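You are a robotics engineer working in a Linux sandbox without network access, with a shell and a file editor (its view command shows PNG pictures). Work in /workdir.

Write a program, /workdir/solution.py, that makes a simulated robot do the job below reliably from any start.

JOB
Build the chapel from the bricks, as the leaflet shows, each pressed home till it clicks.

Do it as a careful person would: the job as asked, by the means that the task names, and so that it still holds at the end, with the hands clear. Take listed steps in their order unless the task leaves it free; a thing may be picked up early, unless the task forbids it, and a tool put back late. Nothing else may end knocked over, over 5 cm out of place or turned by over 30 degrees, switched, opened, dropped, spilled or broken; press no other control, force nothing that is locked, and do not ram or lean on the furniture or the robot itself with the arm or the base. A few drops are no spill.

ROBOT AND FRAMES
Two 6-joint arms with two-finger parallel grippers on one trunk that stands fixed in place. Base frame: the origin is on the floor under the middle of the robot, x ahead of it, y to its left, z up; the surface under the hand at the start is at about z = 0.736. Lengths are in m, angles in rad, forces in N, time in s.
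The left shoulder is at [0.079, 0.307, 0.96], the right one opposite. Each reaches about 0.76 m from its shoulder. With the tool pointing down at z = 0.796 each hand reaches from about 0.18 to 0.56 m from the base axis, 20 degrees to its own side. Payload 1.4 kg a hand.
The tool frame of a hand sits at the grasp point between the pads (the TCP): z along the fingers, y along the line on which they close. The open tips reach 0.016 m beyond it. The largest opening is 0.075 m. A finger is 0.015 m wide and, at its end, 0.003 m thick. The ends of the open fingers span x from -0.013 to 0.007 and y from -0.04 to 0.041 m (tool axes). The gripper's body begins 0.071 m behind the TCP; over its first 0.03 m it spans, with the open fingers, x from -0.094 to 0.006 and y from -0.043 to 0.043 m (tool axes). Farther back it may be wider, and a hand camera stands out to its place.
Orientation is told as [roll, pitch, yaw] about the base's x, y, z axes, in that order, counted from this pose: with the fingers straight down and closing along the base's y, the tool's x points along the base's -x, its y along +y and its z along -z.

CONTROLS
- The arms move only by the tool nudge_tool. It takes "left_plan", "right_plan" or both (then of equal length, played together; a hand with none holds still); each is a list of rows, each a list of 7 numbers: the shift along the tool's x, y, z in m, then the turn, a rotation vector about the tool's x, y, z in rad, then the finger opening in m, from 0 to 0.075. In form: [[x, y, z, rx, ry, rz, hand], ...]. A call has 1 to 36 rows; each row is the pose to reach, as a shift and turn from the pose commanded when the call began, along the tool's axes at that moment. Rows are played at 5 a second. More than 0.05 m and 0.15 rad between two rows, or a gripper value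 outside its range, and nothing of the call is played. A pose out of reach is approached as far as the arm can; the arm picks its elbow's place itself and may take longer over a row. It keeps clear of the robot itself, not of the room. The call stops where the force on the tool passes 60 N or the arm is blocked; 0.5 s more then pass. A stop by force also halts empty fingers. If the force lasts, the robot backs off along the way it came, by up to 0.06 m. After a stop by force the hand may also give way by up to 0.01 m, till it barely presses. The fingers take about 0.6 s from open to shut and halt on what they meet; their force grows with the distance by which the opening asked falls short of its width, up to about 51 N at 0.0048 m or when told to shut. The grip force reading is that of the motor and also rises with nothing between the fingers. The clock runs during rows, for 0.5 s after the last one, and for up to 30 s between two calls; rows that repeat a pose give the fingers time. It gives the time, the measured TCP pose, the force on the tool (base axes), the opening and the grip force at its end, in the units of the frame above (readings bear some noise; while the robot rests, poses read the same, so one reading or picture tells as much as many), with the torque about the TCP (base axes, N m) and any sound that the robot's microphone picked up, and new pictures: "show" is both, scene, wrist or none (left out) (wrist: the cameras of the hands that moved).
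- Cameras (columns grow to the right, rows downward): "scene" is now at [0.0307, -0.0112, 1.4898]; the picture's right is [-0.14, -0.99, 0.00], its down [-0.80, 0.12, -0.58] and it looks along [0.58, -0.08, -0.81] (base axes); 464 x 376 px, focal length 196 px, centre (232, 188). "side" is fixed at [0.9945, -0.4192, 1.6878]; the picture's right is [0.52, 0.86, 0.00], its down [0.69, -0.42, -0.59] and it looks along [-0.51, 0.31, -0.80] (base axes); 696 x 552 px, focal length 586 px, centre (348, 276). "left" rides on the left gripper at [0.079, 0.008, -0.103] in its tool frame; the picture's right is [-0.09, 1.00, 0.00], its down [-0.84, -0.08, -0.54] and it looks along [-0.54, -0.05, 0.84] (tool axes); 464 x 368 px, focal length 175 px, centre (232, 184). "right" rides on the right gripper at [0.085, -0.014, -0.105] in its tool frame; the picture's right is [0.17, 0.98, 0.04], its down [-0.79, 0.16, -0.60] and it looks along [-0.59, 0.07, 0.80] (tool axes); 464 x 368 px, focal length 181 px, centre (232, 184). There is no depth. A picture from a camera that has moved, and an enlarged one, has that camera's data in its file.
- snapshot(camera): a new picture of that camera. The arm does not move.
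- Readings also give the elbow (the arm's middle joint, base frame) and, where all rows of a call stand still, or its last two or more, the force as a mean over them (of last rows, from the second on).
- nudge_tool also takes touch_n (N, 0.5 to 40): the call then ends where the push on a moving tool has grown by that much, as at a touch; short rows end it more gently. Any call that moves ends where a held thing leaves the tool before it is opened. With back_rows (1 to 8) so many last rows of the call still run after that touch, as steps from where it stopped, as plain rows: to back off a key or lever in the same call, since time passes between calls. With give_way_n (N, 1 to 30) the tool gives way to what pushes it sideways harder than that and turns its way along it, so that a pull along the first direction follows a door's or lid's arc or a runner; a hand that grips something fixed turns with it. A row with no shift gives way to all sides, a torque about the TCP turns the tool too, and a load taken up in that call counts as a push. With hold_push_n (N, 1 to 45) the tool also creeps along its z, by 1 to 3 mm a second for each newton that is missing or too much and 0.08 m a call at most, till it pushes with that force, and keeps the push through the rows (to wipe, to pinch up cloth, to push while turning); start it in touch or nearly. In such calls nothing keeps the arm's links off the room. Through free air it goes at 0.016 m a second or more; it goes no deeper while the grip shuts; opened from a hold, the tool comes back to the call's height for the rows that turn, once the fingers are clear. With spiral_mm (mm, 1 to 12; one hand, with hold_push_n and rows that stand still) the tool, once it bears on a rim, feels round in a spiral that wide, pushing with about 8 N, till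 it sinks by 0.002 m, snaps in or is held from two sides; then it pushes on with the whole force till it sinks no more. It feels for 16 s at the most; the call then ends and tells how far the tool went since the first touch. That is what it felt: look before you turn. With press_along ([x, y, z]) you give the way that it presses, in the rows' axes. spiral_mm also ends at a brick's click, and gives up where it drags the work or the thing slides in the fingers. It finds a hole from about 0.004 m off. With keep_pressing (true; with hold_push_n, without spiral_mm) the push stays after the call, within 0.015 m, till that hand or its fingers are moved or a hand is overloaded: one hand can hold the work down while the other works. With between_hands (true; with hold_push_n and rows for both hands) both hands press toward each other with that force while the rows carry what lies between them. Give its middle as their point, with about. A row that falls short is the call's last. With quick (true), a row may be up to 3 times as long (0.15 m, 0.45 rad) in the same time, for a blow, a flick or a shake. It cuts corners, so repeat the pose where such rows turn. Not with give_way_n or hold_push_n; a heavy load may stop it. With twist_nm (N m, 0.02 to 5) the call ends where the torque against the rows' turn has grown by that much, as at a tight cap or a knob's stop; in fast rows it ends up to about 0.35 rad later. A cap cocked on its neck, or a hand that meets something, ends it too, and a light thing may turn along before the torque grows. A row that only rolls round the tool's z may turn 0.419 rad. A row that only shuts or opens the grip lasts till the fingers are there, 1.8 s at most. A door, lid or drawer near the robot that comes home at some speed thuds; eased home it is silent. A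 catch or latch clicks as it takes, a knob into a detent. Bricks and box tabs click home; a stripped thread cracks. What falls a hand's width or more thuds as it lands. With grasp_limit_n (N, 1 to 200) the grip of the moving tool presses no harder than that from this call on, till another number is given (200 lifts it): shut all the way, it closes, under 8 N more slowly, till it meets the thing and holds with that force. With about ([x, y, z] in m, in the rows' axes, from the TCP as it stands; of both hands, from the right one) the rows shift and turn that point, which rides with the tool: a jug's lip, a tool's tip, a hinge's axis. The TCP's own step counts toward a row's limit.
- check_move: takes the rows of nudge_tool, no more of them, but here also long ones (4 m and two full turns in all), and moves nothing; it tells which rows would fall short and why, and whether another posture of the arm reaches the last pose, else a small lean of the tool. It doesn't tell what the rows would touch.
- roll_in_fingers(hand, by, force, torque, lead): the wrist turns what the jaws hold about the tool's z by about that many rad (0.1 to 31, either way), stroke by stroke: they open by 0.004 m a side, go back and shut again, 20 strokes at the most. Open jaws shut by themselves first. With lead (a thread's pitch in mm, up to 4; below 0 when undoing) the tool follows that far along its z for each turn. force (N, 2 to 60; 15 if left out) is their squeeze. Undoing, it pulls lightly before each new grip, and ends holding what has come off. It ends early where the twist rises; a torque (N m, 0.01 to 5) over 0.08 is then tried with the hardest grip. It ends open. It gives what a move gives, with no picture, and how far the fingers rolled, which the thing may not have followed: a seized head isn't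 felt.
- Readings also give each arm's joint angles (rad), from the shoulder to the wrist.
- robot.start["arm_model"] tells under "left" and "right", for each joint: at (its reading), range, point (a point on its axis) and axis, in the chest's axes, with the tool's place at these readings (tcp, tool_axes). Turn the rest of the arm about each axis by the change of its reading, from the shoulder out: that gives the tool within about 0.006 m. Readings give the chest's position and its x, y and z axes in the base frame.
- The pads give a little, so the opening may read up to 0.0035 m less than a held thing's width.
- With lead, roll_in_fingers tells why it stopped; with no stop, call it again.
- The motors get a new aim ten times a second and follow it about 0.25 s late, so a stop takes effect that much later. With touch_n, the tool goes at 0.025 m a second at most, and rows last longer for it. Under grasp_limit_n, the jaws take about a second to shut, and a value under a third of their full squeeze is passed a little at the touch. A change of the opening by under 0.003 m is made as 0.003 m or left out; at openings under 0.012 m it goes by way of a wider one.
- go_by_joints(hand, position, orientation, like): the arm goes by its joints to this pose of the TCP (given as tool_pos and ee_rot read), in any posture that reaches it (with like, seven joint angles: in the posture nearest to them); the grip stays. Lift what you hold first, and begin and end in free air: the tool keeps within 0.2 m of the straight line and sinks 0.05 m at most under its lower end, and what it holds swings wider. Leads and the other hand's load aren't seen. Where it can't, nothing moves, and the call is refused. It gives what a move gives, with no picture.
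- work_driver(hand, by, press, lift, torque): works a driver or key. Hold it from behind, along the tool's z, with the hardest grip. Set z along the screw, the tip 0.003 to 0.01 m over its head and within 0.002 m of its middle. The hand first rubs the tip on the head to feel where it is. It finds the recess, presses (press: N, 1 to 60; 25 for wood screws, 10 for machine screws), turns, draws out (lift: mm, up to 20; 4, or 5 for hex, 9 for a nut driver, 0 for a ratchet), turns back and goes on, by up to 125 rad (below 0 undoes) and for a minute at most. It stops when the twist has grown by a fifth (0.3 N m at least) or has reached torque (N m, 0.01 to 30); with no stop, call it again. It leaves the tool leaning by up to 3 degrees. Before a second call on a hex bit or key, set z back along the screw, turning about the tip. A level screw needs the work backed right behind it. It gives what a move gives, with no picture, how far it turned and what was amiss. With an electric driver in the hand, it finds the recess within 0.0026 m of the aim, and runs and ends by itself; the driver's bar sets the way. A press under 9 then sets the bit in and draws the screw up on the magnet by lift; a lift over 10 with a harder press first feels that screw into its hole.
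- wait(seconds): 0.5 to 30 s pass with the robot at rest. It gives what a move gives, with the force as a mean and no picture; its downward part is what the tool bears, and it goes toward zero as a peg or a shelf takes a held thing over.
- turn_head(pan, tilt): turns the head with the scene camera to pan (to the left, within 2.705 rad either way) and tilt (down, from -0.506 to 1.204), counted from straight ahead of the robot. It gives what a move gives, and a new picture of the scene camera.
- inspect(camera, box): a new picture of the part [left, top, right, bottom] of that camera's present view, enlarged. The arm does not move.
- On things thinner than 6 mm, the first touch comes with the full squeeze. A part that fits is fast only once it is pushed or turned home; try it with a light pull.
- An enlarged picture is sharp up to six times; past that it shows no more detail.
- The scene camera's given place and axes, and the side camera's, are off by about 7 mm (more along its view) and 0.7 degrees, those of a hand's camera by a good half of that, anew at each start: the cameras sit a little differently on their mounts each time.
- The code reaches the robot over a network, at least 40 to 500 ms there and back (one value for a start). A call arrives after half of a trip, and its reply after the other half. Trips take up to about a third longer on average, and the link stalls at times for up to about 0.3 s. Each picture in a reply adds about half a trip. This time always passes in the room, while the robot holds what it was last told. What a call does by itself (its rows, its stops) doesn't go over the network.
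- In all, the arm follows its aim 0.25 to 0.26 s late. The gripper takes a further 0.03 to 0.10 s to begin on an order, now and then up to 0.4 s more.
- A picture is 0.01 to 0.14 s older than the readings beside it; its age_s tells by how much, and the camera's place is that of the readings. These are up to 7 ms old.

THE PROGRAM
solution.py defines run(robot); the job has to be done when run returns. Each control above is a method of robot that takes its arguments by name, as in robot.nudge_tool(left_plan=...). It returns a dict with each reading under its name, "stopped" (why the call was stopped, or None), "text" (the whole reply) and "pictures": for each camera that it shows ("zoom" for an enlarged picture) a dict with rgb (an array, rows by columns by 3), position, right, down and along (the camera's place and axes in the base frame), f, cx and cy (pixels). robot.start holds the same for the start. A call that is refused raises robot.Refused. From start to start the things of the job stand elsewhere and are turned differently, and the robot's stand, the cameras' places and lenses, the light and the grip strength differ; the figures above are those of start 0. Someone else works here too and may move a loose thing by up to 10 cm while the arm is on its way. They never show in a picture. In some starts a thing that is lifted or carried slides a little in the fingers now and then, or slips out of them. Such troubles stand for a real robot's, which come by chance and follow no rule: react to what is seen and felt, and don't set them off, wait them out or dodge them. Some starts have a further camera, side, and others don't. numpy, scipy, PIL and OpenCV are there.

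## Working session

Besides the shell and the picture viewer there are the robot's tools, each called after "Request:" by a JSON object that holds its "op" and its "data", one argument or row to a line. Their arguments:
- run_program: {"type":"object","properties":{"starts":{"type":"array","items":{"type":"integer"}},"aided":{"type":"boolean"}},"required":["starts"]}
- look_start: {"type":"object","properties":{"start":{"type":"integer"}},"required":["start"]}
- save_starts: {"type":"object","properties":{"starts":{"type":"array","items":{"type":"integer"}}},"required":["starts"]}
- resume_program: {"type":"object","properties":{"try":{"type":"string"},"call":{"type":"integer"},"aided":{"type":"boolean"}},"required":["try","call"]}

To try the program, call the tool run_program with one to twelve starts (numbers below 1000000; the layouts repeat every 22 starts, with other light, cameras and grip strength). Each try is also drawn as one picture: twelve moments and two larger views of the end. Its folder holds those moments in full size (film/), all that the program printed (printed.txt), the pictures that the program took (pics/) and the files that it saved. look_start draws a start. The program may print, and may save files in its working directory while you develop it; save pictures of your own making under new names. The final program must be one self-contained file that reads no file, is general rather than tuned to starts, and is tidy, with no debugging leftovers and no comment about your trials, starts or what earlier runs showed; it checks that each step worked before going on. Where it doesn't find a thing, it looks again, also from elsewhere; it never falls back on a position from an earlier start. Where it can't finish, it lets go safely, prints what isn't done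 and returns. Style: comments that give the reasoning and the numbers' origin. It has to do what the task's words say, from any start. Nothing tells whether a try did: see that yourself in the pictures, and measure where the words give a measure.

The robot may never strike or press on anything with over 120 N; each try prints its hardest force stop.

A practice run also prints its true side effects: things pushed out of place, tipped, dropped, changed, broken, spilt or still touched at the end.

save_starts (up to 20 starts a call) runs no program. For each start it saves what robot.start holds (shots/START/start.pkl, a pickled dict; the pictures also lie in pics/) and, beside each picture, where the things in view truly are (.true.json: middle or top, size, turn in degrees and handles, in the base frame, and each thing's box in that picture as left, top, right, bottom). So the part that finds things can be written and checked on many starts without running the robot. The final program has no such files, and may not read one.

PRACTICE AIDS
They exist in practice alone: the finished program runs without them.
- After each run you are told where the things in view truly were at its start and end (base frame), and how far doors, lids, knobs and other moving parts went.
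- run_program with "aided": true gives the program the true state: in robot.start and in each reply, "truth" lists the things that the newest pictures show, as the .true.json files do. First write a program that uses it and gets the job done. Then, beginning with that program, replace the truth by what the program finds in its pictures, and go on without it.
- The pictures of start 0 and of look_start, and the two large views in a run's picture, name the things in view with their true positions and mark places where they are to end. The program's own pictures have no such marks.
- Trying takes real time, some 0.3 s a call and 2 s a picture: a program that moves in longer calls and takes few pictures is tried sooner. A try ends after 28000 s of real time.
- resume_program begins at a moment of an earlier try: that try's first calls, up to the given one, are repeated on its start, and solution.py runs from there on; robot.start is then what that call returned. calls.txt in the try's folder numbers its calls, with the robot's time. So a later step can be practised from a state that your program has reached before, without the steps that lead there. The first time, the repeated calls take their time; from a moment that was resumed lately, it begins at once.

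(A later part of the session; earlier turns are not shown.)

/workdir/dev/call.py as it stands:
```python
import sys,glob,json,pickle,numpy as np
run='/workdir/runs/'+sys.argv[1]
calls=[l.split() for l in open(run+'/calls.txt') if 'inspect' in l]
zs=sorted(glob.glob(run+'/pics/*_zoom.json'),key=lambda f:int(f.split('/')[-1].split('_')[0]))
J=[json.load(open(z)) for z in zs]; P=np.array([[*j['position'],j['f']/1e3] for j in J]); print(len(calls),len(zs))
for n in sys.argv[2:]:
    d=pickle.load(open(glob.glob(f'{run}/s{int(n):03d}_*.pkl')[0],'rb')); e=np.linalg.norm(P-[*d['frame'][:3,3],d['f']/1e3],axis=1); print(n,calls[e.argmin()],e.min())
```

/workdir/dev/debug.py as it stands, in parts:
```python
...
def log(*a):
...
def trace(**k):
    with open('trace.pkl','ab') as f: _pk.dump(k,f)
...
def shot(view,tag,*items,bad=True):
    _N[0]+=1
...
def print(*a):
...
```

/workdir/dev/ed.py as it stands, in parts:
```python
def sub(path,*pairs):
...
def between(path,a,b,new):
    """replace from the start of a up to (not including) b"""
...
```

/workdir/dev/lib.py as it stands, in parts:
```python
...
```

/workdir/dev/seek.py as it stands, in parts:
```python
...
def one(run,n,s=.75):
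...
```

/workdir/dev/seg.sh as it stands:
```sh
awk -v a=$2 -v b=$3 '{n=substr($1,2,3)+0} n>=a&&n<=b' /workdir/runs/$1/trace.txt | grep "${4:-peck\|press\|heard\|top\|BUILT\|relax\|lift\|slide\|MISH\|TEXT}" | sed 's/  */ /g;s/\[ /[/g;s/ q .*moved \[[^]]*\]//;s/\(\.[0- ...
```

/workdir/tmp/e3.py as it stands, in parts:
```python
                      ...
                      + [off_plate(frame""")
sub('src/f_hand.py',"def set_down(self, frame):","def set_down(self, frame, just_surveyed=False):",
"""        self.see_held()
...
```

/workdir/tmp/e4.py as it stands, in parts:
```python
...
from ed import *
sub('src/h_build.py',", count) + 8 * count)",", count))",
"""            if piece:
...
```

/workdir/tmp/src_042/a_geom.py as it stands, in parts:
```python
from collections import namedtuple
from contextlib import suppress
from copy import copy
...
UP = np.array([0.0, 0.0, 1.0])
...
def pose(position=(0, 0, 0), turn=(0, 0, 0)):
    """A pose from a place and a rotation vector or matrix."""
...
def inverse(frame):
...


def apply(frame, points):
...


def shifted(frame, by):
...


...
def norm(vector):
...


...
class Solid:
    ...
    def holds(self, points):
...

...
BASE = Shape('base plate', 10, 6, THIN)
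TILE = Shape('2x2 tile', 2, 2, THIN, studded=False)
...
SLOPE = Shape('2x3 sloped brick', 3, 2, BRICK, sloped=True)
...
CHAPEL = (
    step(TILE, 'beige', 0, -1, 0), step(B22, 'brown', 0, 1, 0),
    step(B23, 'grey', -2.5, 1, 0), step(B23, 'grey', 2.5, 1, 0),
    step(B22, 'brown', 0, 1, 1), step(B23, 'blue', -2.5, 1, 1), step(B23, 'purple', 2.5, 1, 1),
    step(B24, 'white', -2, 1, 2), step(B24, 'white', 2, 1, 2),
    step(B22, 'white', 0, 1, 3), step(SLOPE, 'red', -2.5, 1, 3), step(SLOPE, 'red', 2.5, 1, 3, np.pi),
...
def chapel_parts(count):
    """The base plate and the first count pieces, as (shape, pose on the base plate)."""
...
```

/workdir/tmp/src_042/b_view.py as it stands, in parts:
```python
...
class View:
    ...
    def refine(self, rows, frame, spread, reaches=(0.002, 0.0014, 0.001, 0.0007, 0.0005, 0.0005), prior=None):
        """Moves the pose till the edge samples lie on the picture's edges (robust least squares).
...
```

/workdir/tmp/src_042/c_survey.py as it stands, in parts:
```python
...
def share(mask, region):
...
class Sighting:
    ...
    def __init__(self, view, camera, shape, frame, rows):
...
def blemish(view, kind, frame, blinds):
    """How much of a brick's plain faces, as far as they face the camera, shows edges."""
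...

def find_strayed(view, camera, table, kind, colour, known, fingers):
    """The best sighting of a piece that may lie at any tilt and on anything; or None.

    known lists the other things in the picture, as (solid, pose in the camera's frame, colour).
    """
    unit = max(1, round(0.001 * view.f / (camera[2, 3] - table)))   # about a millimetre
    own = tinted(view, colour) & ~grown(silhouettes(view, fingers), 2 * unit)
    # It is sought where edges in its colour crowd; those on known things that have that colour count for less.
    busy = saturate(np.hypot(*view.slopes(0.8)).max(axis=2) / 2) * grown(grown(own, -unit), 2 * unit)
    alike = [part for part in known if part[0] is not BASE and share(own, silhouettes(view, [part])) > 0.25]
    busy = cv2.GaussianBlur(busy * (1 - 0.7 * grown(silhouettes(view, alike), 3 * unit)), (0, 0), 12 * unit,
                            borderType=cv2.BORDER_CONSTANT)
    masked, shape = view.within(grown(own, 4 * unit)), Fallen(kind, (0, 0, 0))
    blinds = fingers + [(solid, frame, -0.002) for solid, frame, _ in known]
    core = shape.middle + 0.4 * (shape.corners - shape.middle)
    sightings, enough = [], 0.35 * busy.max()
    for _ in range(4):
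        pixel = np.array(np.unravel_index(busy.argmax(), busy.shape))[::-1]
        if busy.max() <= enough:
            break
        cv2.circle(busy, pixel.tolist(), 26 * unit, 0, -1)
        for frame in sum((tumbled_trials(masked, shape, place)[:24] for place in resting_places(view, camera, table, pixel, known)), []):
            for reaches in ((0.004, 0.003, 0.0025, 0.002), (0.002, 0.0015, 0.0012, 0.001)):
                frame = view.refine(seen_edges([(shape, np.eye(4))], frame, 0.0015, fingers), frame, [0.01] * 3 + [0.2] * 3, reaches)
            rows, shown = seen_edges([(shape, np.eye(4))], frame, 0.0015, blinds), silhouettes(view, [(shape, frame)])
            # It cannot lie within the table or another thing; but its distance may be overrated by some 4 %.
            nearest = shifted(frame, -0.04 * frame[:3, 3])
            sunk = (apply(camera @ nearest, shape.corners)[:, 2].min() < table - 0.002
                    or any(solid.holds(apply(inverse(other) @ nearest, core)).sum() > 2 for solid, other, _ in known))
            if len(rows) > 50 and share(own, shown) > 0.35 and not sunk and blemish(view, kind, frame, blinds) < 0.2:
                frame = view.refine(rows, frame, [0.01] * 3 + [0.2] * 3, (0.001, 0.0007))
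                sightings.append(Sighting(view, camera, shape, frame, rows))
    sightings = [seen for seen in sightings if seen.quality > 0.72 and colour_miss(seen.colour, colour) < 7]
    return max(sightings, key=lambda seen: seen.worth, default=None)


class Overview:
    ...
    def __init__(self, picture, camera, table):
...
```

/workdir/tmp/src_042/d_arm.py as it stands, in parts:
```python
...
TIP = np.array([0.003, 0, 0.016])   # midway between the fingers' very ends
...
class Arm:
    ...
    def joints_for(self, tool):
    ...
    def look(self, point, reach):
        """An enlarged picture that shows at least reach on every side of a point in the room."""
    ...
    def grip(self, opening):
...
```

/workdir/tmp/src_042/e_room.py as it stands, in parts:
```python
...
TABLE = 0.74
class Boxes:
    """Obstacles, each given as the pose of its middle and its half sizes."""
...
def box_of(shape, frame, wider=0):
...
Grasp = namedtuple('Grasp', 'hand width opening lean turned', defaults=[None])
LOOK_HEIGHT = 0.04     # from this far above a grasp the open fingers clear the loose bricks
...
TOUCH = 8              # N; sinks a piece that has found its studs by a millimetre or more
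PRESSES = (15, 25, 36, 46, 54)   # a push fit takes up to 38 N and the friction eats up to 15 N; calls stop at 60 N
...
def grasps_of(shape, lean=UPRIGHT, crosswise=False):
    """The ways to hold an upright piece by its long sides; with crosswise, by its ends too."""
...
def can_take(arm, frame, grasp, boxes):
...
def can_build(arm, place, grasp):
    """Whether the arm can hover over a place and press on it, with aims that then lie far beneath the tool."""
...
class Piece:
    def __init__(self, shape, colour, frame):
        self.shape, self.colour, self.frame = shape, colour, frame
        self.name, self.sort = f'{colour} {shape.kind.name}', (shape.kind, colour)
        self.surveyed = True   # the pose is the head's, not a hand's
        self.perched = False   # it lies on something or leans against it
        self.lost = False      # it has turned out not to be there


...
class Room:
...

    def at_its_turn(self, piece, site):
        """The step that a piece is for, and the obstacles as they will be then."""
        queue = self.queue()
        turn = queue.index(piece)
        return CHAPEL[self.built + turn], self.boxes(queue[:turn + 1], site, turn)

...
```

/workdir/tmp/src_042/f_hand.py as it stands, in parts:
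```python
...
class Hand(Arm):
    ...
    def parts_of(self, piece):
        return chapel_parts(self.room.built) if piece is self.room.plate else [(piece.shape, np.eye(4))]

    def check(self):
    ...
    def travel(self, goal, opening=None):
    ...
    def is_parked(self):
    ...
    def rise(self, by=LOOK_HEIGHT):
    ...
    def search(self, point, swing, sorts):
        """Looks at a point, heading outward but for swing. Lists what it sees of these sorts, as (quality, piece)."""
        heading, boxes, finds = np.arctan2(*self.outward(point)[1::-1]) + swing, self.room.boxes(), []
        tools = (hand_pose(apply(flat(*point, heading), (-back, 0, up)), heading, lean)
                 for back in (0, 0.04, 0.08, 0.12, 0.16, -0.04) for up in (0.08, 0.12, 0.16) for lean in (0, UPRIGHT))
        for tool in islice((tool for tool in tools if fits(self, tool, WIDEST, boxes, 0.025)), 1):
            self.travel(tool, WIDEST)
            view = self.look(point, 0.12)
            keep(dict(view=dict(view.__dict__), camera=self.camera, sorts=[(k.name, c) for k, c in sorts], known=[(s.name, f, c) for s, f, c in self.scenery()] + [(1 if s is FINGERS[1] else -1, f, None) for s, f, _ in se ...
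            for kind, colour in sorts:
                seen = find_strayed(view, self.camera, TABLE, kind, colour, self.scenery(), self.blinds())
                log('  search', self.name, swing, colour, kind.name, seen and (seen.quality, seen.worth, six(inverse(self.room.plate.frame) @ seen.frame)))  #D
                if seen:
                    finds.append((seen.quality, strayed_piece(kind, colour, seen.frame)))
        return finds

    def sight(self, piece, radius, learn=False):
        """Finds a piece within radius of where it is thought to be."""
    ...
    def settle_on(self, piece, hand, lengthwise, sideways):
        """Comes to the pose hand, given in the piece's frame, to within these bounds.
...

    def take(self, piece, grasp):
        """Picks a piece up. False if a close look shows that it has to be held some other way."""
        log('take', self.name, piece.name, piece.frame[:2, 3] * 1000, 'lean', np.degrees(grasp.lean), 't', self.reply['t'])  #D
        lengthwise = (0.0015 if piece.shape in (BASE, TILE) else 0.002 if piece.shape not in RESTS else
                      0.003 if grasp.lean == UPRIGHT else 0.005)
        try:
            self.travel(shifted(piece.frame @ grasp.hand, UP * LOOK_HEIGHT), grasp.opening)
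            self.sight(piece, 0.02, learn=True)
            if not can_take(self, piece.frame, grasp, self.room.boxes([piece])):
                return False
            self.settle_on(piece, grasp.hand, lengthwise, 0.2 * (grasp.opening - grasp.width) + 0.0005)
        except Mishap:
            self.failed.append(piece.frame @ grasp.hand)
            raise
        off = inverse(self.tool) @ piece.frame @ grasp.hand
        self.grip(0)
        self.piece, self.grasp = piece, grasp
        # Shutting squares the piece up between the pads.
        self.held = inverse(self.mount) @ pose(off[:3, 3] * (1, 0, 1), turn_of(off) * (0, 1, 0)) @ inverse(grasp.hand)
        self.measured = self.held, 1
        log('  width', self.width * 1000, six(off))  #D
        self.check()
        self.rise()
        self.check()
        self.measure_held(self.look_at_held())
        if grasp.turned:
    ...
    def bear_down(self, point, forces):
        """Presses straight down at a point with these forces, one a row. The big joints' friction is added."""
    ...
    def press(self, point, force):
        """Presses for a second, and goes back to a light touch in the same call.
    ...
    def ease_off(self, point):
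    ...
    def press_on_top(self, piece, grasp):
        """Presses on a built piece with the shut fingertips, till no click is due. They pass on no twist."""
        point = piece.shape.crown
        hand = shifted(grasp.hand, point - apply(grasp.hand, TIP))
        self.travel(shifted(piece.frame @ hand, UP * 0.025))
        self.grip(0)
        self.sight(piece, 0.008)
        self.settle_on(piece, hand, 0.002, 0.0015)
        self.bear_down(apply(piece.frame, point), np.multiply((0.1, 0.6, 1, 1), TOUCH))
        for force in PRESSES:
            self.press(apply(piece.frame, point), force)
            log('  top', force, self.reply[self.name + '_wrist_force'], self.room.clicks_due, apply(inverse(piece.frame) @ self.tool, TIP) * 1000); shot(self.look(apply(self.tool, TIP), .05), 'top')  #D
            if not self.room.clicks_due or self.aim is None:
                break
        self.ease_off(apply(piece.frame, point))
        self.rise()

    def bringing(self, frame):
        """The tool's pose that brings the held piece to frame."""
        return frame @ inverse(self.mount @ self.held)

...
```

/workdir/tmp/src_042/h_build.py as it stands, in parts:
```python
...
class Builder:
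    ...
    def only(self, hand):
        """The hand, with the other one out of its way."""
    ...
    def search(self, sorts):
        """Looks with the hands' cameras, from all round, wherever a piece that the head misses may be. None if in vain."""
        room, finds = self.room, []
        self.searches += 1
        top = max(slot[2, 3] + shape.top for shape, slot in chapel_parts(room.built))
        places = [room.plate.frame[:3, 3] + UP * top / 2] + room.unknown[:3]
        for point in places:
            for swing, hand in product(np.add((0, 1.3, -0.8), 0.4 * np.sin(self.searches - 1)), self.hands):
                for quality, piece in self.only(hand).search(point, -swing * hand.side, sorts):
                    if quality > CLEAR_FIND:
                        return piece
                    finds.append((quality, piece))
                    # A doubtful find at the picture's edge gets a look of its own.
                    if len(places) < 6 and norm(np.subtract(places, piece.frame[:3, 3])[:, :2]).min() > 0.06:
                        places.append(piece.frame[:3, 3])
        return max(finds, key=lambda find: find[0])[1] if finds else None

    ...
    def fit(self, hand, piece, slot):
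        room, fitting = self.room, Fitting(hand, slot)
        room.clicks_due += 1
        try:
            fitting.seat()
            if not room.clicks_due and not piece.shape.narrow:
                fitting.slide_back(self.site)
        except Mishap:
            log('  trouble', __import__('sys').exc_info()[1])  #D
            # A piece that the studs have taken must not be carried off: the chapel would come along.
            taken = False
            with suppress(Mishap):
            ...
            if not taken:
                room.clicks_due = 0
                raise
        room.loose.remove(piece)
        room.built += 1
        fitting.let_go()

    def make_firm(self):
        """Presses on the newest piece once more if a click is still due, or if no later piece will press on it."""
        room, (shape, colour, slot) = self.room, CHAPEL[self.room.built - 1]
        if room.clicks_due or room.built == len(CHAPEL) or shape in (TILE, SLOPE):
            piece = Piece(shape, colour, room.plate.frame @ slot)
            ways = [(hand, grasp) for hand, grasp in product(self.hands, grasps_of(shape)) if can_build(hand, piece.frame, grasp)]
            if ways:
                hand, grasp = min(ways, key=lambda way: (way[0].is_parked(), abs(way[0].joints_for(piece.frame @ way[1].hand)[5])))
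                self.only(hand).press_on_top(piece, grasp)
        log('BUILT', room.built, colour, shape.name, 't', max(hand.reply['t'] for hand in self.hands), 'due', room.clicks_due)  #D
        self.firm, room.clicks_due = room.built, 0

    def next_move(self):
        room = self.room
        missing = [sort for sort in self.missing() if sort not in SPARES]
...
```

```bash
cd /workdir && python3 dev/seek.py 042_start74:22,27,32,34; sed -n '96,160p;271,293p' src/c_survey.py; sed -n '220,238p' src/e_room.py
```

```text
def colour_of(view, shape, frame):
    """Brightness, red over green and blue over green of a fitted shape, as logs against the table's."""
    mask = silhouettes(view, [(shape, frame)])
    millimetre = max(1, round(0.001 * view.f / frame[2, 3]))
    inner, around = grown(mask, -millimetre), grown(mask, 20 * millimetre) & ~grown(mask, 8 * millimetre)
    if inner.sum() < 10 or around.sum() < 10:
        return np.zeros(3)
    colours, ground = np.log(view.rgb[inner] + 12.0), np.log(view.rgb[around] + 12.0)
    grey = np.ptp(ground, axis=1) < 0.3
    ground = ground[grey] if grey.sum() > 10 else ground
    # Glare bleaches a brick's top, so its colour is read from its darker part.
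    order = np.argsort(colours.mean(axis=1))
    red, green, blue = colours[order[len(order) // 10:len(order) // 2]].mean(axis=0) - np.median(ground, axis=0)
    return np.array([(red + green + blue) / 3, red - green, blue - green])


# What colour_of gives for each plastic, and how much that varies with light and camera.
COLOURS = {
    'green': ((-0.95, -1.1, -0.85), (0.3, 0.25, 0.25)),
    'red': ((-1.2, 1.65, 0.1), (0.3, 0.3, 0.45)),
    'purple': ((-1.25, 0.52, 0.98), (0.3, 0.15, 0.18)),
    'blue': ((-1.35, -0.55, 0.98), (0.3, 0.2, 0.18)),
    'light blue': ((-0.4, -0.4, 0.22), (0.3, 0.1, 0.1)),
    'yellow': ((-0.9, 0.5, -1.12), (0.3, 0.13, 0.25)),
    'brown': ((-1.6, 0.48, -0.21), (0.3, 0.15, 0.15)),
    'grey': ((-0.75, 0.01, 0.01), (0.25, 0.06, 0.06)),
    'white': ((0.1, 0.04, -0.05), (0.25, 0.06, 0.06)),
    'beige': ((0.3, 0.07, -0.25), (0.3, 0.08, 0.13)),
}


def colour_miss(colour, name):
    """By how many spreads a colour misses a plastic's; glare may add white light, at a price."""
    (level, red, blue), spread = COLOURS[name]
    glare = np.array([0, 0.02, 0.05, 0.1, 0.2, 0.4, 0.8, 1.4])
    plain = np.array([red, 0, blue]) + level - (red + blue) / 3
    seen = np.log(np.exp(2.2 * plain) + glare[:, None]) / 2.2   # light adds up before the camera's gamma
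    seen = np.column_stack([seen.mean(axis=1), seen[:, 0] - seen[:, 1], seen[:, 2] - seen[:, 1]])
    return float(np.sqrt((((seen - colour) / spread) ** 2).sum(axis=1) + 9 * np.sqrt(glare)).min())


# The colours in which each shape lies on the table, spare bricks included.
STOCK = {BASE: ('green',), TILE: ('beige',), PLATE: ('red',), SLOPE: ('red',), B12: ('yellow',), B14: ('yellow',),
         B22: ('brown', 'white', 'light blue', 'grey'), B23: ('grey', 'blue', 'purple'), B24: ('white', 'red')}


class Sighting:
    """A shape found in a picture: its pose in the room, how well it fits and its colour."""

    def __init__(self, view, camera, shape, frame, rows):
        self.shape, self.frame = shape, camera @ frame
        evidence, inside = view.evidence(rows, frame)
        self.quality = np.average(evidence * inside, weights=rows[:, 7])
        plain = rows[:, 6] == 0
        if shape is TILE:   # its few edges are easily matched, so its top has to be blank as well
            ghosts = [other.outline(inverse(frame)[:3, 3], 0.0015) for other in (PLATE, RESTS[TILE][1])]
            self.quality = min(self.quality, *(1.1 - view.quality(ghost[ghost[:, 6] != 0], frame) for ghost in ghosts))
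        elif shape not in RESTS and not plain.all():   # a brick on its back has to show its hollow
            self.quality = min(self.quality, evidence[~plain].mean() + 0.1)
        self.colour = colour_of(view, shape, frame)
        oddness = min(colour_miss(self.colour, name) for name in STOCK[shape.kind])
        # Part of a brick fits a smaller shape as well as the whole fits its own, but is worth less.
        self.worth = (self.quality - 0.42) * rows[:, 7].sum() / (1 + min(oddness / 6, 1) ** 2)


def tinted(view, colour):
    """The pixels that may show this plastic, in glare or in shade."""
    logs = np.log(cv2.GaussianBlur(view.rgb.astype(np.float32), (0, 0), 1) + 30)
    tint, own = logs[..., ::2] - logs[..., 1:2], np.array(COLOURS[colour][0][1:])
    tint = tint - np.median(tint[norm(tint) <= max(0.3, norm(tint).min())], axis=0)   # the table is grey
    strength = np.clip(tint @ own / (own @ own), np.clip(0.18 / norm(own), 0.25, 1), 2)
    return norm(tint - own * strength[..., None]) < 0.08 + 0.4 * norm(tint)


def blemish(view, kind, frame, blinds):
    """How much of a brick's plain faces, as far as they face the camera, shows edges."""
    eye, mixes, points = inverse(frame)[:3, 3], np.random.default_rng(0).dirichlet([0.5] * 4, 100), np.zeros((0, 3))
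    for normal, face in zip(kind.normals, kind.faces):
        if normal @ eye > 0.45 * norm(eye) and -0.99 < normal[2] < 0.99 + (kind is TILE):
            points = np.vstack([points, (0.7 * mixes + 0.075) @ kind.corners[face[:4]]])
    points = apply(frame, points[~kind.studs_hide(eye, points)])
    for solid, own, _ in blinds:
        points = points[~solid.hides(inverse(own)[:3, 3], apply(inverse(own), points), 0.002)]
    pixels = view.project(points)
    u, v = pixels[view.inside(pixels)].round().astype(int).T
    return (np.hypot(*(slope[v, u] for slope in view.slopes(0.8))).max(axis=1) > 0.15).sum() / (len(u) + 10)


def named(sightings, stock):
    """Pieces from sightings; stock lists the (shape, colour) that should be there, and each is given out once."""
    misses = np.array([[colour_miss(seen.colour, colour) ** 2 - 30 * seen.quality if seen.shape.kind is shape else 1e6
                        for shape, colour in stock] for seen in sightings]).reshape(-1, len(stock))
    pairs = [(sightings[a], stock[b][1]) for a, b in zip(*linear_sum_assignment(misses)) if misses[a, b] < 60]
    return [Piece(seen.shape, colour, flat(*seen.frame[:2, 3], TABLE, yaw_of(seen.frame))) for seen, colour in pairs]


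def strayed_piece(kind, colour, frame):
    """A piece from the pose of a brick that may lie any way up."""
    shape = max([kind] + falls(kind, alike=True), key=lambda shape: shape.rest[2, :3] @ frame[2, :3])
    frame = frame @ inverse(shape.rest)
    piece = Piece(shape, colour, frame)
    piece.surveyed, piece.perched = False, tilt_of(frame) > 0.08 or frame[2, 3] > TABLE + 0.004
    if not piece.perched:
        piece.frame = levelled(frame)
    return piece
```

View /workdir/tmp/a.png

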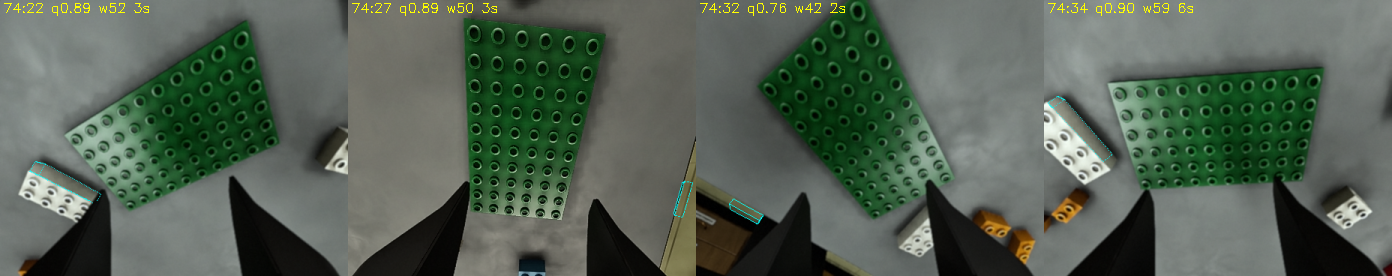

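```bash
cd /workdir && python3 - <<'E'
import glob,re
for f in sorted(glob.glob('runs/0[234]*/trace.txt')):
    L=open(f).read().split('\n'); step=0
    for i,l in enumerate(L):
        m=re.search(r'BUILT (\d+)',l)
        if m: step=int(m[1])
        if 'heard' in l and 'pop' in l:
            t=lambda s: ' '.join(s.split()[1:3])
            print(f[5:16],l[:5],'step',step+1,l.split('heard')[1],'| before:',t(L[i-1]),'| after:',t(L[i+1]))
E
grep "heard\|BUILT" runs/042_start68/trace.txt | sed -n 5,16p | cut -c1-60;  grep "heard\|BUILT" runs/042_start76/trace.txt | sed -n 13,26p | cut -c1-60; grep -n "def holds" -A4 src/a_geom.py; grep -n "^CHAPEL" -B6 -A16 src/a_geom.py
```

```text
022_start36 [235] step 11 : pop | before: peck 11 | after: held 0.92
022_start36 [409] step 11 : pop | before: relaxed [-1.68 | after: peck 42
022_start36 [430] step 11 : pop | before: relaxed [-1.26 | after: peck 45
022_start36 [511] step 11 : pop | before: relaxed [-1.33 | after: peck 58
022_start36 [517] step 11 : pop | before: relaxed [-1.74 | after: peck 59
023_start16 [179] step 3 : pop | before: press 46 | after: relaxed [
023_start16 [243] step 5 : pop | before: press 14 | after: relaxed [
023_start16 [355] step 11 : pop | before: peck 14 | after: press 14
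023_start16 [717] step 17 : pop | before: peck 14 | after: peck 15
023_start8/ [118] step 2 : pop | before: relaxed [ | after: BUILT 2
028_start16 [352] step 18  'pop, click' | before: peck 5 | after: peck 6
028_start17 [230] step 13  'pop, pop' | before: opened 46.30 | after: opened 45.50
028_start29 [287] step 15  'pop' | before: press 15 | after: relaxed [-1.64
028_start5/ [111] step 4  'pop' | before: slide back | after: lift test
035_start53 [523] step 18  'pop, pop, pop, pop, pop, pop' | before: set down | after: SLID 0.34
036_start66 [240] step 13  'pop' | before: lift test | after: lift test
036_start66 [337] step 18  'pop' | before: lift test | after: peck 4
036_start67 [097] step 3  'pop' | before: relaxed [ | after: lift test
036_start69 [142] step 5  'pop' | before: lift test | after: lift test
036_start69 [275] step 13  'pop' | before: lift test | after: peck 7
036_start70 [355] step 17  'pop, click' | before: lift test | after: lift test
042_start68 [099] step 4  'pop, click' | before: peck 3 | after: press 15
042_start76 [214] step 8  'pop' | before: peck 2 | after: press 15
[087]     heard 'click'
[091] BUILT 3 grey 2x3 brick t 509.90 due 0
[099]     heard 'pop, click'
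[115] BUILT 4 grey 2x3 brick t 605.90 due 1
[128]     heard 'click'
[132] BUILT 5 brown 2x2 brick t 671.90 due 0
[136]     heard 'click'
[140]     heard 'click'
[144] BUILT 6 blue 2x3 brick t 728.80 due 0
[151]     heard 'click'
[155] BUILT 7 purple 2x3 brick t 767.80 due 0
[164]     heard 'click'
[203]     heard 'click'
[207] BUILT 7 purple 2x3 brick t 952.60 due 0
[214]     heard 'pop'
[225]     heard 'click'
[240] BUILT 8 white 2x4 brick t 1081.50 due 1
[244]     heard 'click'
[247]     heard 'click'
[251] BUILT 9 white 2x4 brick t 1121.00 due 0
[261]     heard 'click'
[266] BUILT 10 white 2x2 brick t 1191.00 due 0
[275]     heard 'click'
[283] BUILT 11 red 2x3 sloped brick t 1270.10 due 0
[293]     heard 'click'
[300] BUILT 12 red 2x3 sloped brick t 1346.50 due 0
95:    def holds(self, points):
96-        return (points @ self.normals.T + self.offsets < 0).all(axis=1)
97-
98-    def hides(self, eye, points, margin=-0.0003):
99-        """Which points are behind the body, grown by margin, as seen from eye."""
246-    """x and y in studs from the base plate's middle, to the right and to the back; level in bricks."""
247-    return Step(shape, colour, flat(x * PITCH, y * PITCH, THIN + level * BRICK, yaw))
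248-
249-
250-# The leaflet's order. Within one of its pictures the middle piece goes first, so that no piece
251-# has to be fitted between two others.
252:CHAPEL = (
253-    step(TILE, 'beige', 0, -1, 0), step(B22, 'brown', 0, 1, 0),
254-    step(B23, 'grey', -2.5, 1, 0), step(B23, 'grey', 2.5, 1, 0),
255-    step(B22, 'brown', 0, 1, 1), step(B23, 'blue', -2.5, 1, 1), step(B23, 'purple', 2.5, 1, 1),
256-    step(B24, 'white', -2, 1, 2), step(B24, 'white', 2, 1, 2),
257-    step(B22, 'white', 0, 1, 3), step(SLOPE, 'red', -2.5, 1, 3), step(SLOPE, 'red', 2.5, 1, 3, np.pi),
258-    step(B22, 'light blue', 0, 1, 4), step(PLATE, 'red', 0, 1, 5),
259-    step(B12, 'yellow', 0, 0.5, 16 / 3), step(B12, 'yellow', 0, 0.5, 19 / 3),
260-    step(B14, 'yellow', 0, 0.5, 22 / 3), step(B12, 'yellow', 0, 0.5, 25 / 3),
261-)
262-SPARES = ((B24, 'red'), (B22, 'grey'))   # on the table, but not in the leaflet
263-
264-
265-def chapel_parts(count):
266-    """The base plate and the first count pieces, as (shape, pose on the base plate)."""
267-    return [(BASE, np.eye(4))] + [(shape, slot) for shape, _, slot in CHAPEL[:count]]
```

```bash
cd /workdir && python3 dev/show.py 0.75 042_start68:99,100,108,141 042_start76:214,215,243,245; sh dev/seg.sh 042_start68 133 142; sh dev/seg.sh 042_start76 243 249;  sh dev/seg.sh 042_start68 85 91; python3 dev/call.py 042_start68 99; python3 dev/call.py 042_start76 214
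```

```text
[136] heard 'click'
[137] peck 0 123456 [-2.7 -4.8 3.6 -0.6 -0.0 0.1] [-1.7 -4.8 4.6 ] 
[138] peck 1 1234 [-0.8 -3.0 3.6 -0.4 0.2 -0.1] [0.1 -2.9 4.5] 
[139] peck 2 1234 [-1.2 -0.1 -0.3 -0.5 0.1 -0.3] [-0.2 -0.0 0.5] 
[140] press 15 [-1.2 -0.1 -0.4 -0.4 0.1 -0.3] [-0.2 -0.0 0.5] 0.7 [-0.1, 2.0, 13.7] 1 
[140] heard 'click'
[141] press 25 [-1.2 -0.1 -0.4 -0.4 0.1 -0.3] [-0.2 -0.1 0.4] 0.6 [-1.3, 1.3, 16.3] 0 
[142] relaxed [-1.3 -0.1 -0.5 -0.4 0.1 -0.3] [-0.3 -0.1 0.3]

[244] heard 'click'
[245] peck 0 123456 [-2.6 -2.6 4.1 0.3 -0.0 0.1] [-2.1 -2.6 4.6 ] 
[246] peck 1 1234 [-0.5 -0.1 2.9 0.1 0.1 0.3] [-0.0 -0.1 3.3 ] 
[247] press 15 [-0.5 -0.1 2.6 0.1 0.1 0.2] [-0.0 -0.1 3.0] 3.1 [-2.2, 1.7, 12.6] 1 
[247] heard 'click'
[248] press 25 [-0.3 -0.1 -0. 0.2 0.0 0.3] [0.0 -0.1 0.4 ] 0.3 [-1.0, -0.3, 15.6] 0 
[249] relaxed [-0.3 -0.1 -0.0 0.2 0.0 0.3] [0.1 -0.1 0.3]

[085] press 15 [0.4 0.0 0.0 -0.5 0.4 -0.3] [0.2 0.0 0.2] 0.4 [-1.1, 1.3, 14.2] 1 
[086] press 25 [0.4 0.0 0.0 -0.5 0.3 -0.3] [0.2 0.0 0.2 ] 0.4 [-0.8, 1.1, 15.4] 1 
[087] press 36 [0.4 0.0 -0.0 -0.5 0.2 -0.3] [0.2 0.0 0.1] 0.3 [-1.2, 1.2, 16.8] 1 
[087] heard 'click'
[088] press 46 [0.4 0.0 -0.1 -0.7 -0.0 -0.1] [0.2 0.0 0.0] 0.2 [-1.1, -0.3, 15.6] 0 
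[089] relaxed [0.4 0.0 -0.1 -0.7 -0.0 -0.0] [0.2 0.0 0.0]
[090] lift test [0.5 0.2 0.5 0.1 -0. -0.1] 13.8
[091] BUILT 3 grey 2x3 brick t 509.9 due 0

382 382
99 ['311', '545.8', 's', 'inspect'] 0.0
462 462
214 ['576', '990.9', 's', 'inspect'] 0.0
```

View /workdir/tmp/a.png

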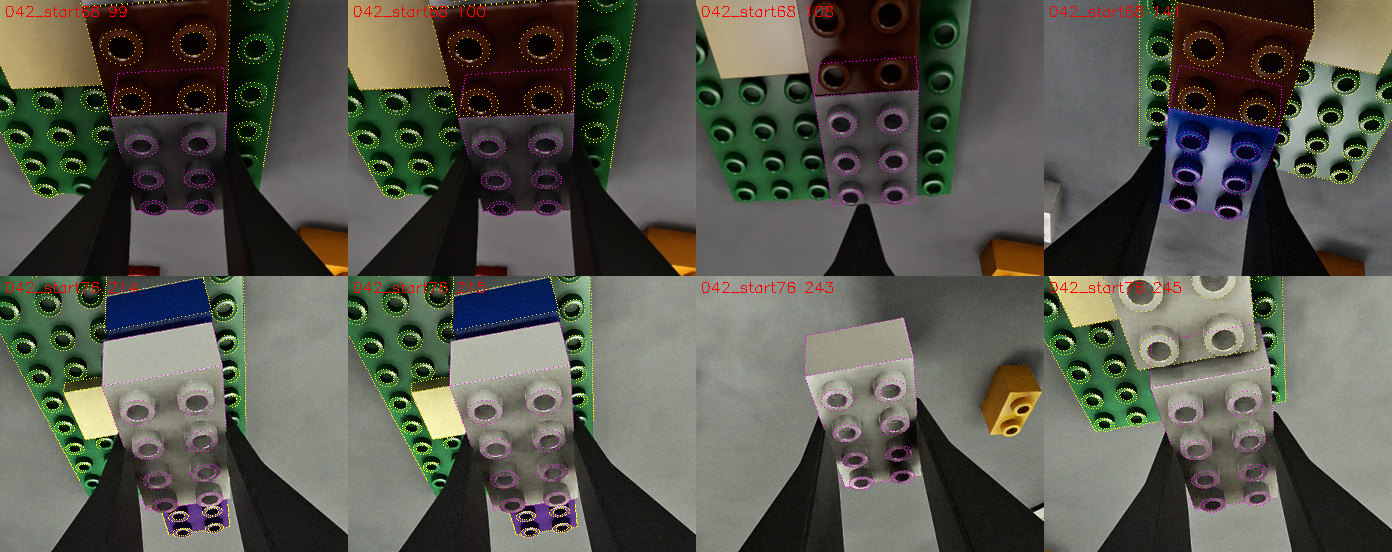

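```bash
cd /workdir && python3 - <<'E'
import glob,re
for f in sorted(glob.glob('runs/0[234]*/trace.txt')):
    L=open(f).read().split('\n'); bal=0; out=[]; step=0
    for l in L:
        if 'heard' in l and 'TEXT' not in l: bal+=l.count('click')-l.count('pop')
        m=re.search(r'BUILT (\d+)',l)
        if m: step=int(m[1]); out.append(step-bal)
    if step>=17 and f[5:8]>='028': print(f[5:16],''.join('.' if o==0 else str(o) if o>0 else 'abcdefg'[-o-1] for o in out))
E
```

```text
028_start11 ...111111123333344
028_start16 .............1....
028_start36 ..................
028_start5/ .....1111111111111
035_start49 ..................
035_start53 .............1...
035_start57 .11111111111111111
036_start66 ..................
036_start67 ..................
036_start69 ............111111
036_start70 ..................
036_start72 ..................
036_start73 ..................
042_start68 ...11.............
042_start71 ..................
042_start74 ..................
042_start75 ..................
042_start76 .......1..........
042_start77 ..................
```

```bash
cd /workdir && sed -n '1,69p;239,276p' src/e_room.py; grep -n "crown" -B2 -A1 src/a_geom.py; grep -n "class Solid" -A24 src/a_geom.py
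```

```text
# ---------------------------------------------------------------- keeping clear of things

# Plans are made in the head camera's picture of the room, raised or lowered till the table is this high.
# How each arm truly stands to that picture, its height included, it learns from its own camera.
TABLE = 0.74


class Boxes:
    """Obstacles, each given as the pose of its middle and its half sizes."""

    def __init__(self, boxes):
        backs = np.array([inverse(frame)[:3] for frame, _ in boxes])
        self.turns, self.shifts = backs[:, :, :3].transpose(0, 2, 1), backs[:, None, :, 3]
        self.halves = np.array([half for _, half in boxes])[:, None]

    def gap(self, balls):
        """The narrowest gap to any of the balls, which are rows of middle and radius."""
        beyond = np.abs(balls[:, :3] @ self.turns + self.shifts) - self.halves
        return (norm(np.maximum(beyond, 0)) + np.minimum(beyond.max(axis=2), 0) - balls[:, 3]).min()


def box_of(shape, frame, wider=0):
    return frame @ pose(UP * shape.top / 2), (*shape.half + wider, shape.top / 2)


def carried(frame, balls):
    return np.column_stack([apply(frame, balls[:, :3]), balls[:, 3]])


def underside(shape):
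    """Points all over a shape's underside, as balls of no size."""
    x, y = (np.linspace(-half, half, int(half / 0.008) + 2) for half in shape.half)
    return np.array([(u, v, 0, 0) for u in x for v in y])


# The beam that carries the arms, and the arms' feet, as far out as check_move keeps the hand from them.
ROBOT_BODY = Boxes([(pose((0, 0, 0.75)), (0.156, 0.46, 0.105))]
                   + [(pose((SHOULDER[0], side * SHOULDER[1], 0.9)), (0.05, 0.05, 0.1)) for side in (-1, 1)])
# Balls that cover a finger (y counted from its pad) and the gripper's body; in tool axes, in mm.
FINGER_BALLS = np.array([(2, 1.5, 13, 4), (1, 3, 1, 5), (-11, 2, 1, 5), (0, 4, -13, 6), (-18, 3, -13, 6),
                         (-3, 8, -30, 10), (-26, 6, -30, 10), (-8, 13, -52, 14), (-38, 11, -52, 14),
                         (-74, 10, -64, 16)]) / 1000
GRIPPER_BALLS = np.array([(-72, -22, -86, 24), (-72, 22, -86, 24), (-16, -22, -86, 24), (-16, 22, -86, 24),
                          (-44, 0, -115, 36), (-44, 0, -165, 42), (20, 0, -130, 12), (55, 0, -125, 12)]) / 1000


def hand_balls(arm, opening):
    """The fingers, the gripper and its camera, whose housing lies 2 cm behind the lens; in tool axes."""
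    finger = FINGER_BALLS + (0, opening / 2, 0, 0)
    return np.vstack([finger, finger * (1, -1, 1, 1), GRIPPER_BALLS, (*apply(arm.mount, (0, 0, -0.02)), 0.019)])


def clearance(arm, joints, hand, boxes):
    """How clear the arm is, at these joint angles, of the boxes and of the robot's own body."""
    tool, axes = chain(arm.side, joints + arm.error[:6])
    elbow, pitch, wrist = (axes[joint][0] for joint in (2, 3, 4))
    links = [wrist + 0.05 * axes[4][1], wrist - 0.05 * axes[4][1]] + [pitch + (elbow - pitch) * k / 4 for k in range(4)]
    balls = np.vstack([carried(tool, hand), np.column_stack([links, np.full(6, 0.04)])])
    # The robot guards its body by the aims, which lead the readings by a centimetre, not by where the hand truly is.
    own = ROBOT_BODY.gap(carried(chain(arm.side, joints)[0], hand)) - 0.014
    return min(boxes.gap(balls + (*arm.error[6:], 0)), own)


def fits(arm, tool, opening, boxes, margin=0.006, spare=0.004):
    return arm.reaches(tool, spare) and clearance(arm, arm.joints_for(tool), hand_balls(arm, opening), boxes) > margin


class Room:
    """What is known of the table, and the plans that follow from it."""

    def __init__(self):
        self.arms = []
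        self.outline = None    # the table's corners
        self.leaflet = []      # as a box, if one is seen
        self.plate = Piece(BASE, 'green', None)
        self.loose = []
        self.unknown = []      # points where something lies that the head cannot name
        self.built = 0         # how many of the chapel's pieces are home
        self.clicks_due = 0    # how many pieces on their studs have yet to click

    def boxes(self, without=(), site=None, ahead=0):
        """The obstacles; with site and ahead, as they will be so many steps on, with the chapel standing about there."""
        boxes = [box_of(piece.shape, piece.frame) for piece in self.loose if piece not in without]
        if self.plate not in without:
            site = self.plate.frame if site is None else site
            parts = chapel_parts(self.built + ahead)
            if any(piece and piece.perched for piece in without):
                parts[0] = BASE, pose(-0.012 * UP)
            boxes += [box_of(shape, site @ slot, 0.004 * min(ahead, 4)) for shape, slot in parts]
        # What a piece lies on is set 12 mm low, as the fingertips have to come right down to it.
        return Boxes(boxes + self.leaflet + [(pose((0.5, 0, TABLE - 0.112)), (1, 1, 0.1))])

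    def queue(self):
        """For each step still to do, the loose piece that it will use, or None."""
        pieces = []
        for shape, colour, _ in CHAPEL[self.built:]:
            pieces.append(next((p for p in self.loose if p.sort == (shape, colour) and p not in pieces), None))
        return pieces

    def is_in_place(self, piece):
        step = CHAPEL[self.built]
        offsets = [inverse(self.plate.frame @ slot) @ piece.frame for slot in same_places(step)]
        return (piece.shape, piece.colour) == step[:2] and any(
            norm(off[:3, 3]) < 0.0025 and norm(turn_of(off)) < 0.05 for off in offsets)

155-        self.top = height + STUD_HEIGHT * studded
156-        self.middle, self.radius = UP * height / 2, norm(self.half)
157:        self.crown = self.studs.mean(axis=0) if studded else UP * height   # where to press on it
158-
--
200-        self.studs = apply(self.rest, kind.studs)
201-        self.half, self.top = (high - low)[:2] / 2, (high - low)[2]
202:        self.middle, self.radius, self.crown = UP * self.top / 2, norm(self.half), UP * self.top
203-        self.period = kind.period if self.rest[2, 2] < -0.5 else 2 * np.pi
--
220-    quarter = np.pi / 2
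221-    if kind.sloped:   # it does not stand on its low end; on its back it rests on that end and on its studs
222:        back = np.pi - np.arctan2(kind.top - SLOPE_LIP, kind.crown[0] - STUD_RADIUS + kind.half[0])
223-        turns = [(0, -back, 0), (quarter, 0, 0), (-quarter, 0, 0), (0, quarter, 0)]
77:class Solid:
78-    """A convex body: its corners, face planes and the edges between the faces."""
79-
80-    studs = np.zeros((0, 3))
81-
82-    def __init__(self, corners):
83-        self.corners = np.array(corners, float)
84-        planes = np.unique(ConvexHull(self.corners).equations.round(7) + 0.0, axis=0)
85-        self.normals, self.offsets = planes[:, :3], planes[:, 3]
86-        on_face = np.abs(self.corners @ self.normals.T + self.offsets) < 1e-6
87-        self.faces = [np.flatnonzero(column) for column in on_face.T]
88-        self.edges = []
89-        for a in range(len(self.corners)):
90-            for b in range(a):
91-                shared = np.flatnonzero(on_face[a] & on_face[b])
92-                if len(shared) == 2:
93-                    self.edges.append((a, b, *shared))
94-
95-    def holds(self, points):
96-        return (points @ self.normals.T + self.offsets < 0).all(axis=1)
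97-
98-    def hides(self, eye, points, margin=-0.0003):
99-        """Which points are behind the body, grown by margin, as seen from eye."""
100-        start = self.normals @ eye + self.offsets - margin
101-        rate = (points - eye) @ self.normals.T
```

```bash
cd /workdir && python3 dev/seekeval.py 034 | tail -1; python3 - <<'E'
import sys; sys.path.insert(0,'dev')
from ed import *
sub('src/a_geom.py','''    def holds(self, points):
        return (points @ self.normals.T + self.offsets < 0).all(axis=1)''','''    def holds(self, points, margin=0):
        return (points @ self.normals.T + self.offsets < margin).all(axis=1)''')
sub('src/c_survey.py','''def find_strayed(view, camera''','''def can_rest(camera, table, shape, frame, known):
    """Whether a pose in the camera's frame is neither within the table or a known thing, nor in mid-air.

    Its distance from the camera may be wrong by some 4 %.
    """
    core = shape.middle + 0.4 * (shape.corners - shape.middle)
    near, far = (shifted(frame, by * frame[:3, 3]) for by in (-0.04, 0.04))
    highest, lowest = (apply(camera @ at, shape.corners)[:, 2].min() - table for at in (near, far))
    sunk = any(solid.holds(apply(inverse(other) @ near, core)).sum() > 2 for solid, other, _ in known)
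    borne = any(solid.holds(apply(inverse(other) @ far, np.vstack([core, shape.corners])), 0.015).any()
                for solid, other, _ in known)
    return highest > -0.002 and not sunk and (lowest < 0.01 or borne)


def find_strayed(view, camera''',
'''    core = shape.middle + 0.4 * (shape.corners - shape.middle)
    sightings, enough''','''    sightings, enough''')
between('src/c_survey.py','            # It cannot lie within the table','                frame = view.refine(rows, frame, [0.01] * 3 + [0.2] * 3, (0.001','''            eye = inverse(frame)[:3, 3]
            telling = len(rows) > 50 and (kind is not TILE or abs(eye[2]) > 0.3 * norm(eye))   # edge on, it fits any oblong
            if (telling and share(own, shown) > 0.35 and can_rest(camera, table, shape, frame, known)
                    and blemish(view, kind, frame, blinds) < 0.2):
''')
sub('src/h_build.py','''        places = [room.plate.frame[:3, 3] + UP * top / 2] + room.unknown[:3]
''','''        chapel = room.plate.frame[:3, 3] + UP * top / 2
        places = sorted([chapel] + room.unknown[:3], key=lambda point: norm(point - chapel) < 0.2)
''',
'''                room.clicks_due = 0
                raise
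''','''                room.clicks_due = max(room.clicks_due - 1, 0)
                raise
''')
between('src/h_build.py','    def make_firm(self):',"        log('BUILT'",'''    def make_firm(self):
        """Presses on the newest piece once more if no later one will, and on all in reach while a click is due.

        A piece that has popped loose looks no different, and need not be the one that was being pressed.
        """
        room = self.room
        for age, (shape, colour, slot) in enumerate(reversed(CHAPEL[:room.built])):
            if room.clicks_due or age == 0 and (room.built == len(CHAPEL) or shape in (TILE, SLOPE)):
                piece = Piece(shape, colour, room.plate.frame @ slot, slot)
                for hand, grasp in room.ways_to_press(piece, crosswise=age > 0)[:1]:
                    log('firm', age, piece.name, hand.name)  #D
                    self.only(hand).press_on_top(piece, grasp)
        shape, colour, _ = CHAPEL[room.built - 1]  #D
''')
sub('src/e_room.py','''    def __init__(self, shape, colour, frame):
        self.shape, self.colour, self.frame = shape, colour, frame
''','''    def __init__(self, shape, colour, frame, slot=None):
        self.shape, self.colour, self.frame = shape, colour, frame
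        self.slot = slot       # its pose on the base plate, if it is a part of the chapel
''',"Piece(BASE, 'green', None)","Piece(BASE, 'green', None, np.eye(4))",
'''    def at_its_turn(self''','''    def ways_to_press(self, piece, crosswise):
        """The arms and poses, handiest first, that put the shut fingertips on a part of the chapel."""
        higher = [box_of(shape, self.plate.frame @ slot) for shape, slot in chapel_parts(self.built)
                  if slot[2, 3] + shape.height > piece.slot[2, 3] + piece.shape.height + 0.001]
        boxes = Boxes(higher + [box_of(other.shape, other.frame) for other in self.loose] + self.leaflet + [TABLE_BOX])
        grasps = [Grasp(shifted(grasp.hand, piece.shape.crown - apply(grasp.hand, TIP)), 0, 0, grasp.lean)
                  for grasp in grasps_of(piece.shape, crosswise=crosswise)]
        ways = [(arm, grasp) for arm, grasp in product(self.arms, grasps)
                if can_build(arm, piece.frame, grasp) and can_take(arm, piece.frame, grasp, boxes)]
        return sorted(ways, key=lambda way: (way[0].is_parked(), abs(way[0].joints_for(piece.frame @ way[1].hand)[5])))

    def at_its_turn(self''',
'''        # What a piece lies on is set 12 mm low, as the fingertips have to come right down to it.
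        return Boxes(boxes + self.leaflet + [(pose((0.5, 0, TABLE - 0.112)), (1, 1, 0.1))])''','''        return Boxes(boxes + self.leaflet + [TABLE_BOX])''',
'''TABLE = 0.74
''','''TABLE = 0.74
# As an obstacle, what a piece lies on is set 12 mm low, for the fingertips have to come right down to it.
TABLE_BOX = pose((0.5, 0, TABLE - 0.112)), (1, 1, 0.1)
''')
sub('src/f_hand.py','''        return chapel_parts(self.room.built) if piece is self.room.plate else [(piece.shape, np.eye(4))]
''','''        """The piece and all that is joined to it, as (shape, pose in the piece's frame)."""
        if piece.slot is None:
            return [(piece.shape, np.eye(4))]
        return [(shape, inverse(piece.slot) @ slot) for shape, slot in chapel_parts(self.room.built)]
''','''                if seen:
                    finds''','''                if seen and cv2.pointPolygonTest(self.room.outline, seen.frame[:2, 3].tolist(), False) > 0:
                    finds''')
between('src/f_hand.py','        point = piece.shape.crown\n','    def bringing(','''        with self.trying(piece, grasp):
            self.travel(shifted(piece.frame @ grasp.hand, UP * 0.025), 0)
            self.sight(piece, 0.008)
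            self.settle_on(piece, grasp.hand, 0.002, 0.0015)
        point = apply(piece.frame, piece.shape.crown)
        self.bear_down(point, np.multiply((0.1, 0.6, 1, 1), TOUCH))
        for force in PRESSES:
            self.press(point, force)
            log('  top', force, self.reply[self.name + '_wrist_force'], self.room.clicks_due, apply(inverse(piece.frame) @ self.tool, TIP) * 1000); shot(self.look(apply(self.tool, TIP), .05), 'top')  #D
            if not self.room.clicks_due or self.aim is None:
                break
        self.ease_off(point)
        self.rise()

''')
sub('src/f_hand.py','''        try:
            self.travel(shifted(piece.frame @ grasp.hand, UP * LOOK_HEIGHT), grasp.opening)''','''        with self.trying(piece, grasp):
            self.travel(shifted(piece.frame @ grasp.hand, UP * LOOK_HEIGHT), grasp.opening)''',
'''        except Mishap:
            self.failed.append(piece.frame @ grasp.hand)
            raise
''','',
'''    def take(self, piece, grasp):''','''    @contextmanager
    def trying(self, piece, grasp):
        """Notes an approach that goes wrong, so that the next plan is another one."""
        try:
            yield
        except Mishap:
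            self.failed.append(piece.frame @ grasp.hand)
            raise

    def take(self, piece, grasp):''',
'''            self.travel(shifted(piece.frame @ grasp.hand, UP * 0.025), 0)
            self.sight(piece, 0.008)''','''            self.grip(0)
            self.travel(shifted(piece.frame @ grasp.hand, UP * 0.025))
            self.sight(piece, 0.008)''')
sub('src/a_geom.py','from contextlib import suppress','from contextlib import contextmanager, suppress')
E
python3 dev/make.py; python3 dev/seekeval.py 034 | tail -1; sed -n '/^def find_route/,/^    return None/p' src/e_room.py; cat dev/show.py; grep -n "Piece(" dev/*.py | cut -c1-150
```

```text
good 48 bad 6 n 68 time 9.520607257602943
2669 lines
Still running in the background as job /tmp/bash_jobs.1000/c3041bc74c7f (pid 8164).
```

```bash
cat /tmp/bash_jobs.1000/c3041bc74c7f/stdout /tmp/bash_jobs.1000/c3041bc74c7f/stderr
```

```text
good 48 bad 6 n 68 time 9.520607257602943
2669 lines
good 48 bad 6 n 68 time 9.736963487176466
def find_route(arm, goal, hand, boxes):
    """Joint angles that lead up, across and down to goal; as low and short as is clear. Or None."""
    def headroom(tool):
        return (carried(tool, hand)[:, 2] - hand[:, 3]).min() - TABLE

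    first, last = arm.joints, arm.joints_for(goal)
    # Under way the hand strays up to a centimetre from its path; at the ends it may be closer to things.
    at_ends = [min(clearance(arm, joints, hand, boxes) - 0.003, 0.012) for joints in (first, last)]
    for height, pull in sorted(product(np.arange(0.02, 0.27, 0.02), (0, 0.07, 0.14)), key=sum):
        corners = [arm.joints_near(shifted(end, UP * max(height - headroom(end), 0)), pull) for end in (arm.tool, goal)]
        legs = ((corners[0], corners[1], 0.016), (first, corners[0], at_ends[0]), (last, corners[1], at_ends[1]))
        if headroom(arm.tool_at(np.mean(corners, axis=0))) > 0.018 and all(
                clearance(arm, a + (b - a) * share, hand, boxes) > margin for a, b, margin in legs
                for share in np.linspace(1, 0, 2 + int(np.abs(b - a).max() / 0.04))):
            return corners + [last]
    return None
import sys,glob; sys.path.insert(0,'/workdir/dev')
from lib import *
SHP={s.name:s for s in sum(RESTS.values(),[BASE])+[f for k in RESTS for f in falls(k,True)]}; SHP.update(FINGERS)
def load(run,n):
    d=pickle.load(open(glob.glob(f'/workdir/runs/{run}*/s{int(n):03d}_*.pkl')[0],'rb'))
    F=d['frame']; v=View(dict(rgb=cv2.imdecode(d['png'],1),f=d['f'],cx=d['centre'][0]+.5,cy=d['centre'][1]+.5,right=F[:3,0],down=F[:3,1],along=F[:3,2],position=F[:3,3]))
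    return v,[([(SHP[s],f) for s,f in p],G,[(SHP[s],o,m) for s,o,m in b]) for p,G,b in d['items']]
def render(run,n,s=1.0,bare=False):
    v,items=load(run,n); img=cv2.resize(v.rgb,None,fx=s,fy=s,interpolation=cv2.INTER_CUBIC)
    for k,(p,G,b) in enumerate(items if not bare else ()):
        back=inverse(G); rows=visible_edges(p,back[:3,3],.0012,[(so,back@o,m) for so,o,m in b]); draw(v,rows,G,img,s,((255,0,255),(255,255,0))[k%2])
    cv2.putText(img,f'{run} {n}',(4,16),0,.5,(255,0,0),1); return img
if __name__=='__main__':
    s=float(sys.argv[1]); ims=[]
    for a in sys.argv[2:]:
        run,ns=a.split(':'); ims+=[render(run,n.rstrip('b'),s,n.endswith('b')) for n in ns.split(',')]
    cols=max(1,int(1400//ims[0].shape[1])); ims+= [0*ims[0]]*(-len(ims)%cols if len(ims)>cols else 0)
    cv2.imwrite('/workdir/tmp/a.png',np.vstack([np.hstack(ims[i:i+cols]) for i in range(0,len(ims),cols)])[...,::-1])
dev/sim.py:11:    room.outline=m['outline']; room.leaflet=[(G@f,h) for f,h in m['leaflet']]; room.plate=Piece(BASE,'green',G@m['plate']); room.loose=[
dev/state.py:10:    r.plate=Piece(BASE,'green',d['plate']); r.loose=[Piece(SHP[s],c,f) for s,c,f in d['found']]
dev/state.py:14:        if x['piece']: h.piece=next((p for p in r.loose+[r.plate] if np.allclose(p.frame,x['piece'][2])),None) or Piece(SHP[x['piece']
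```

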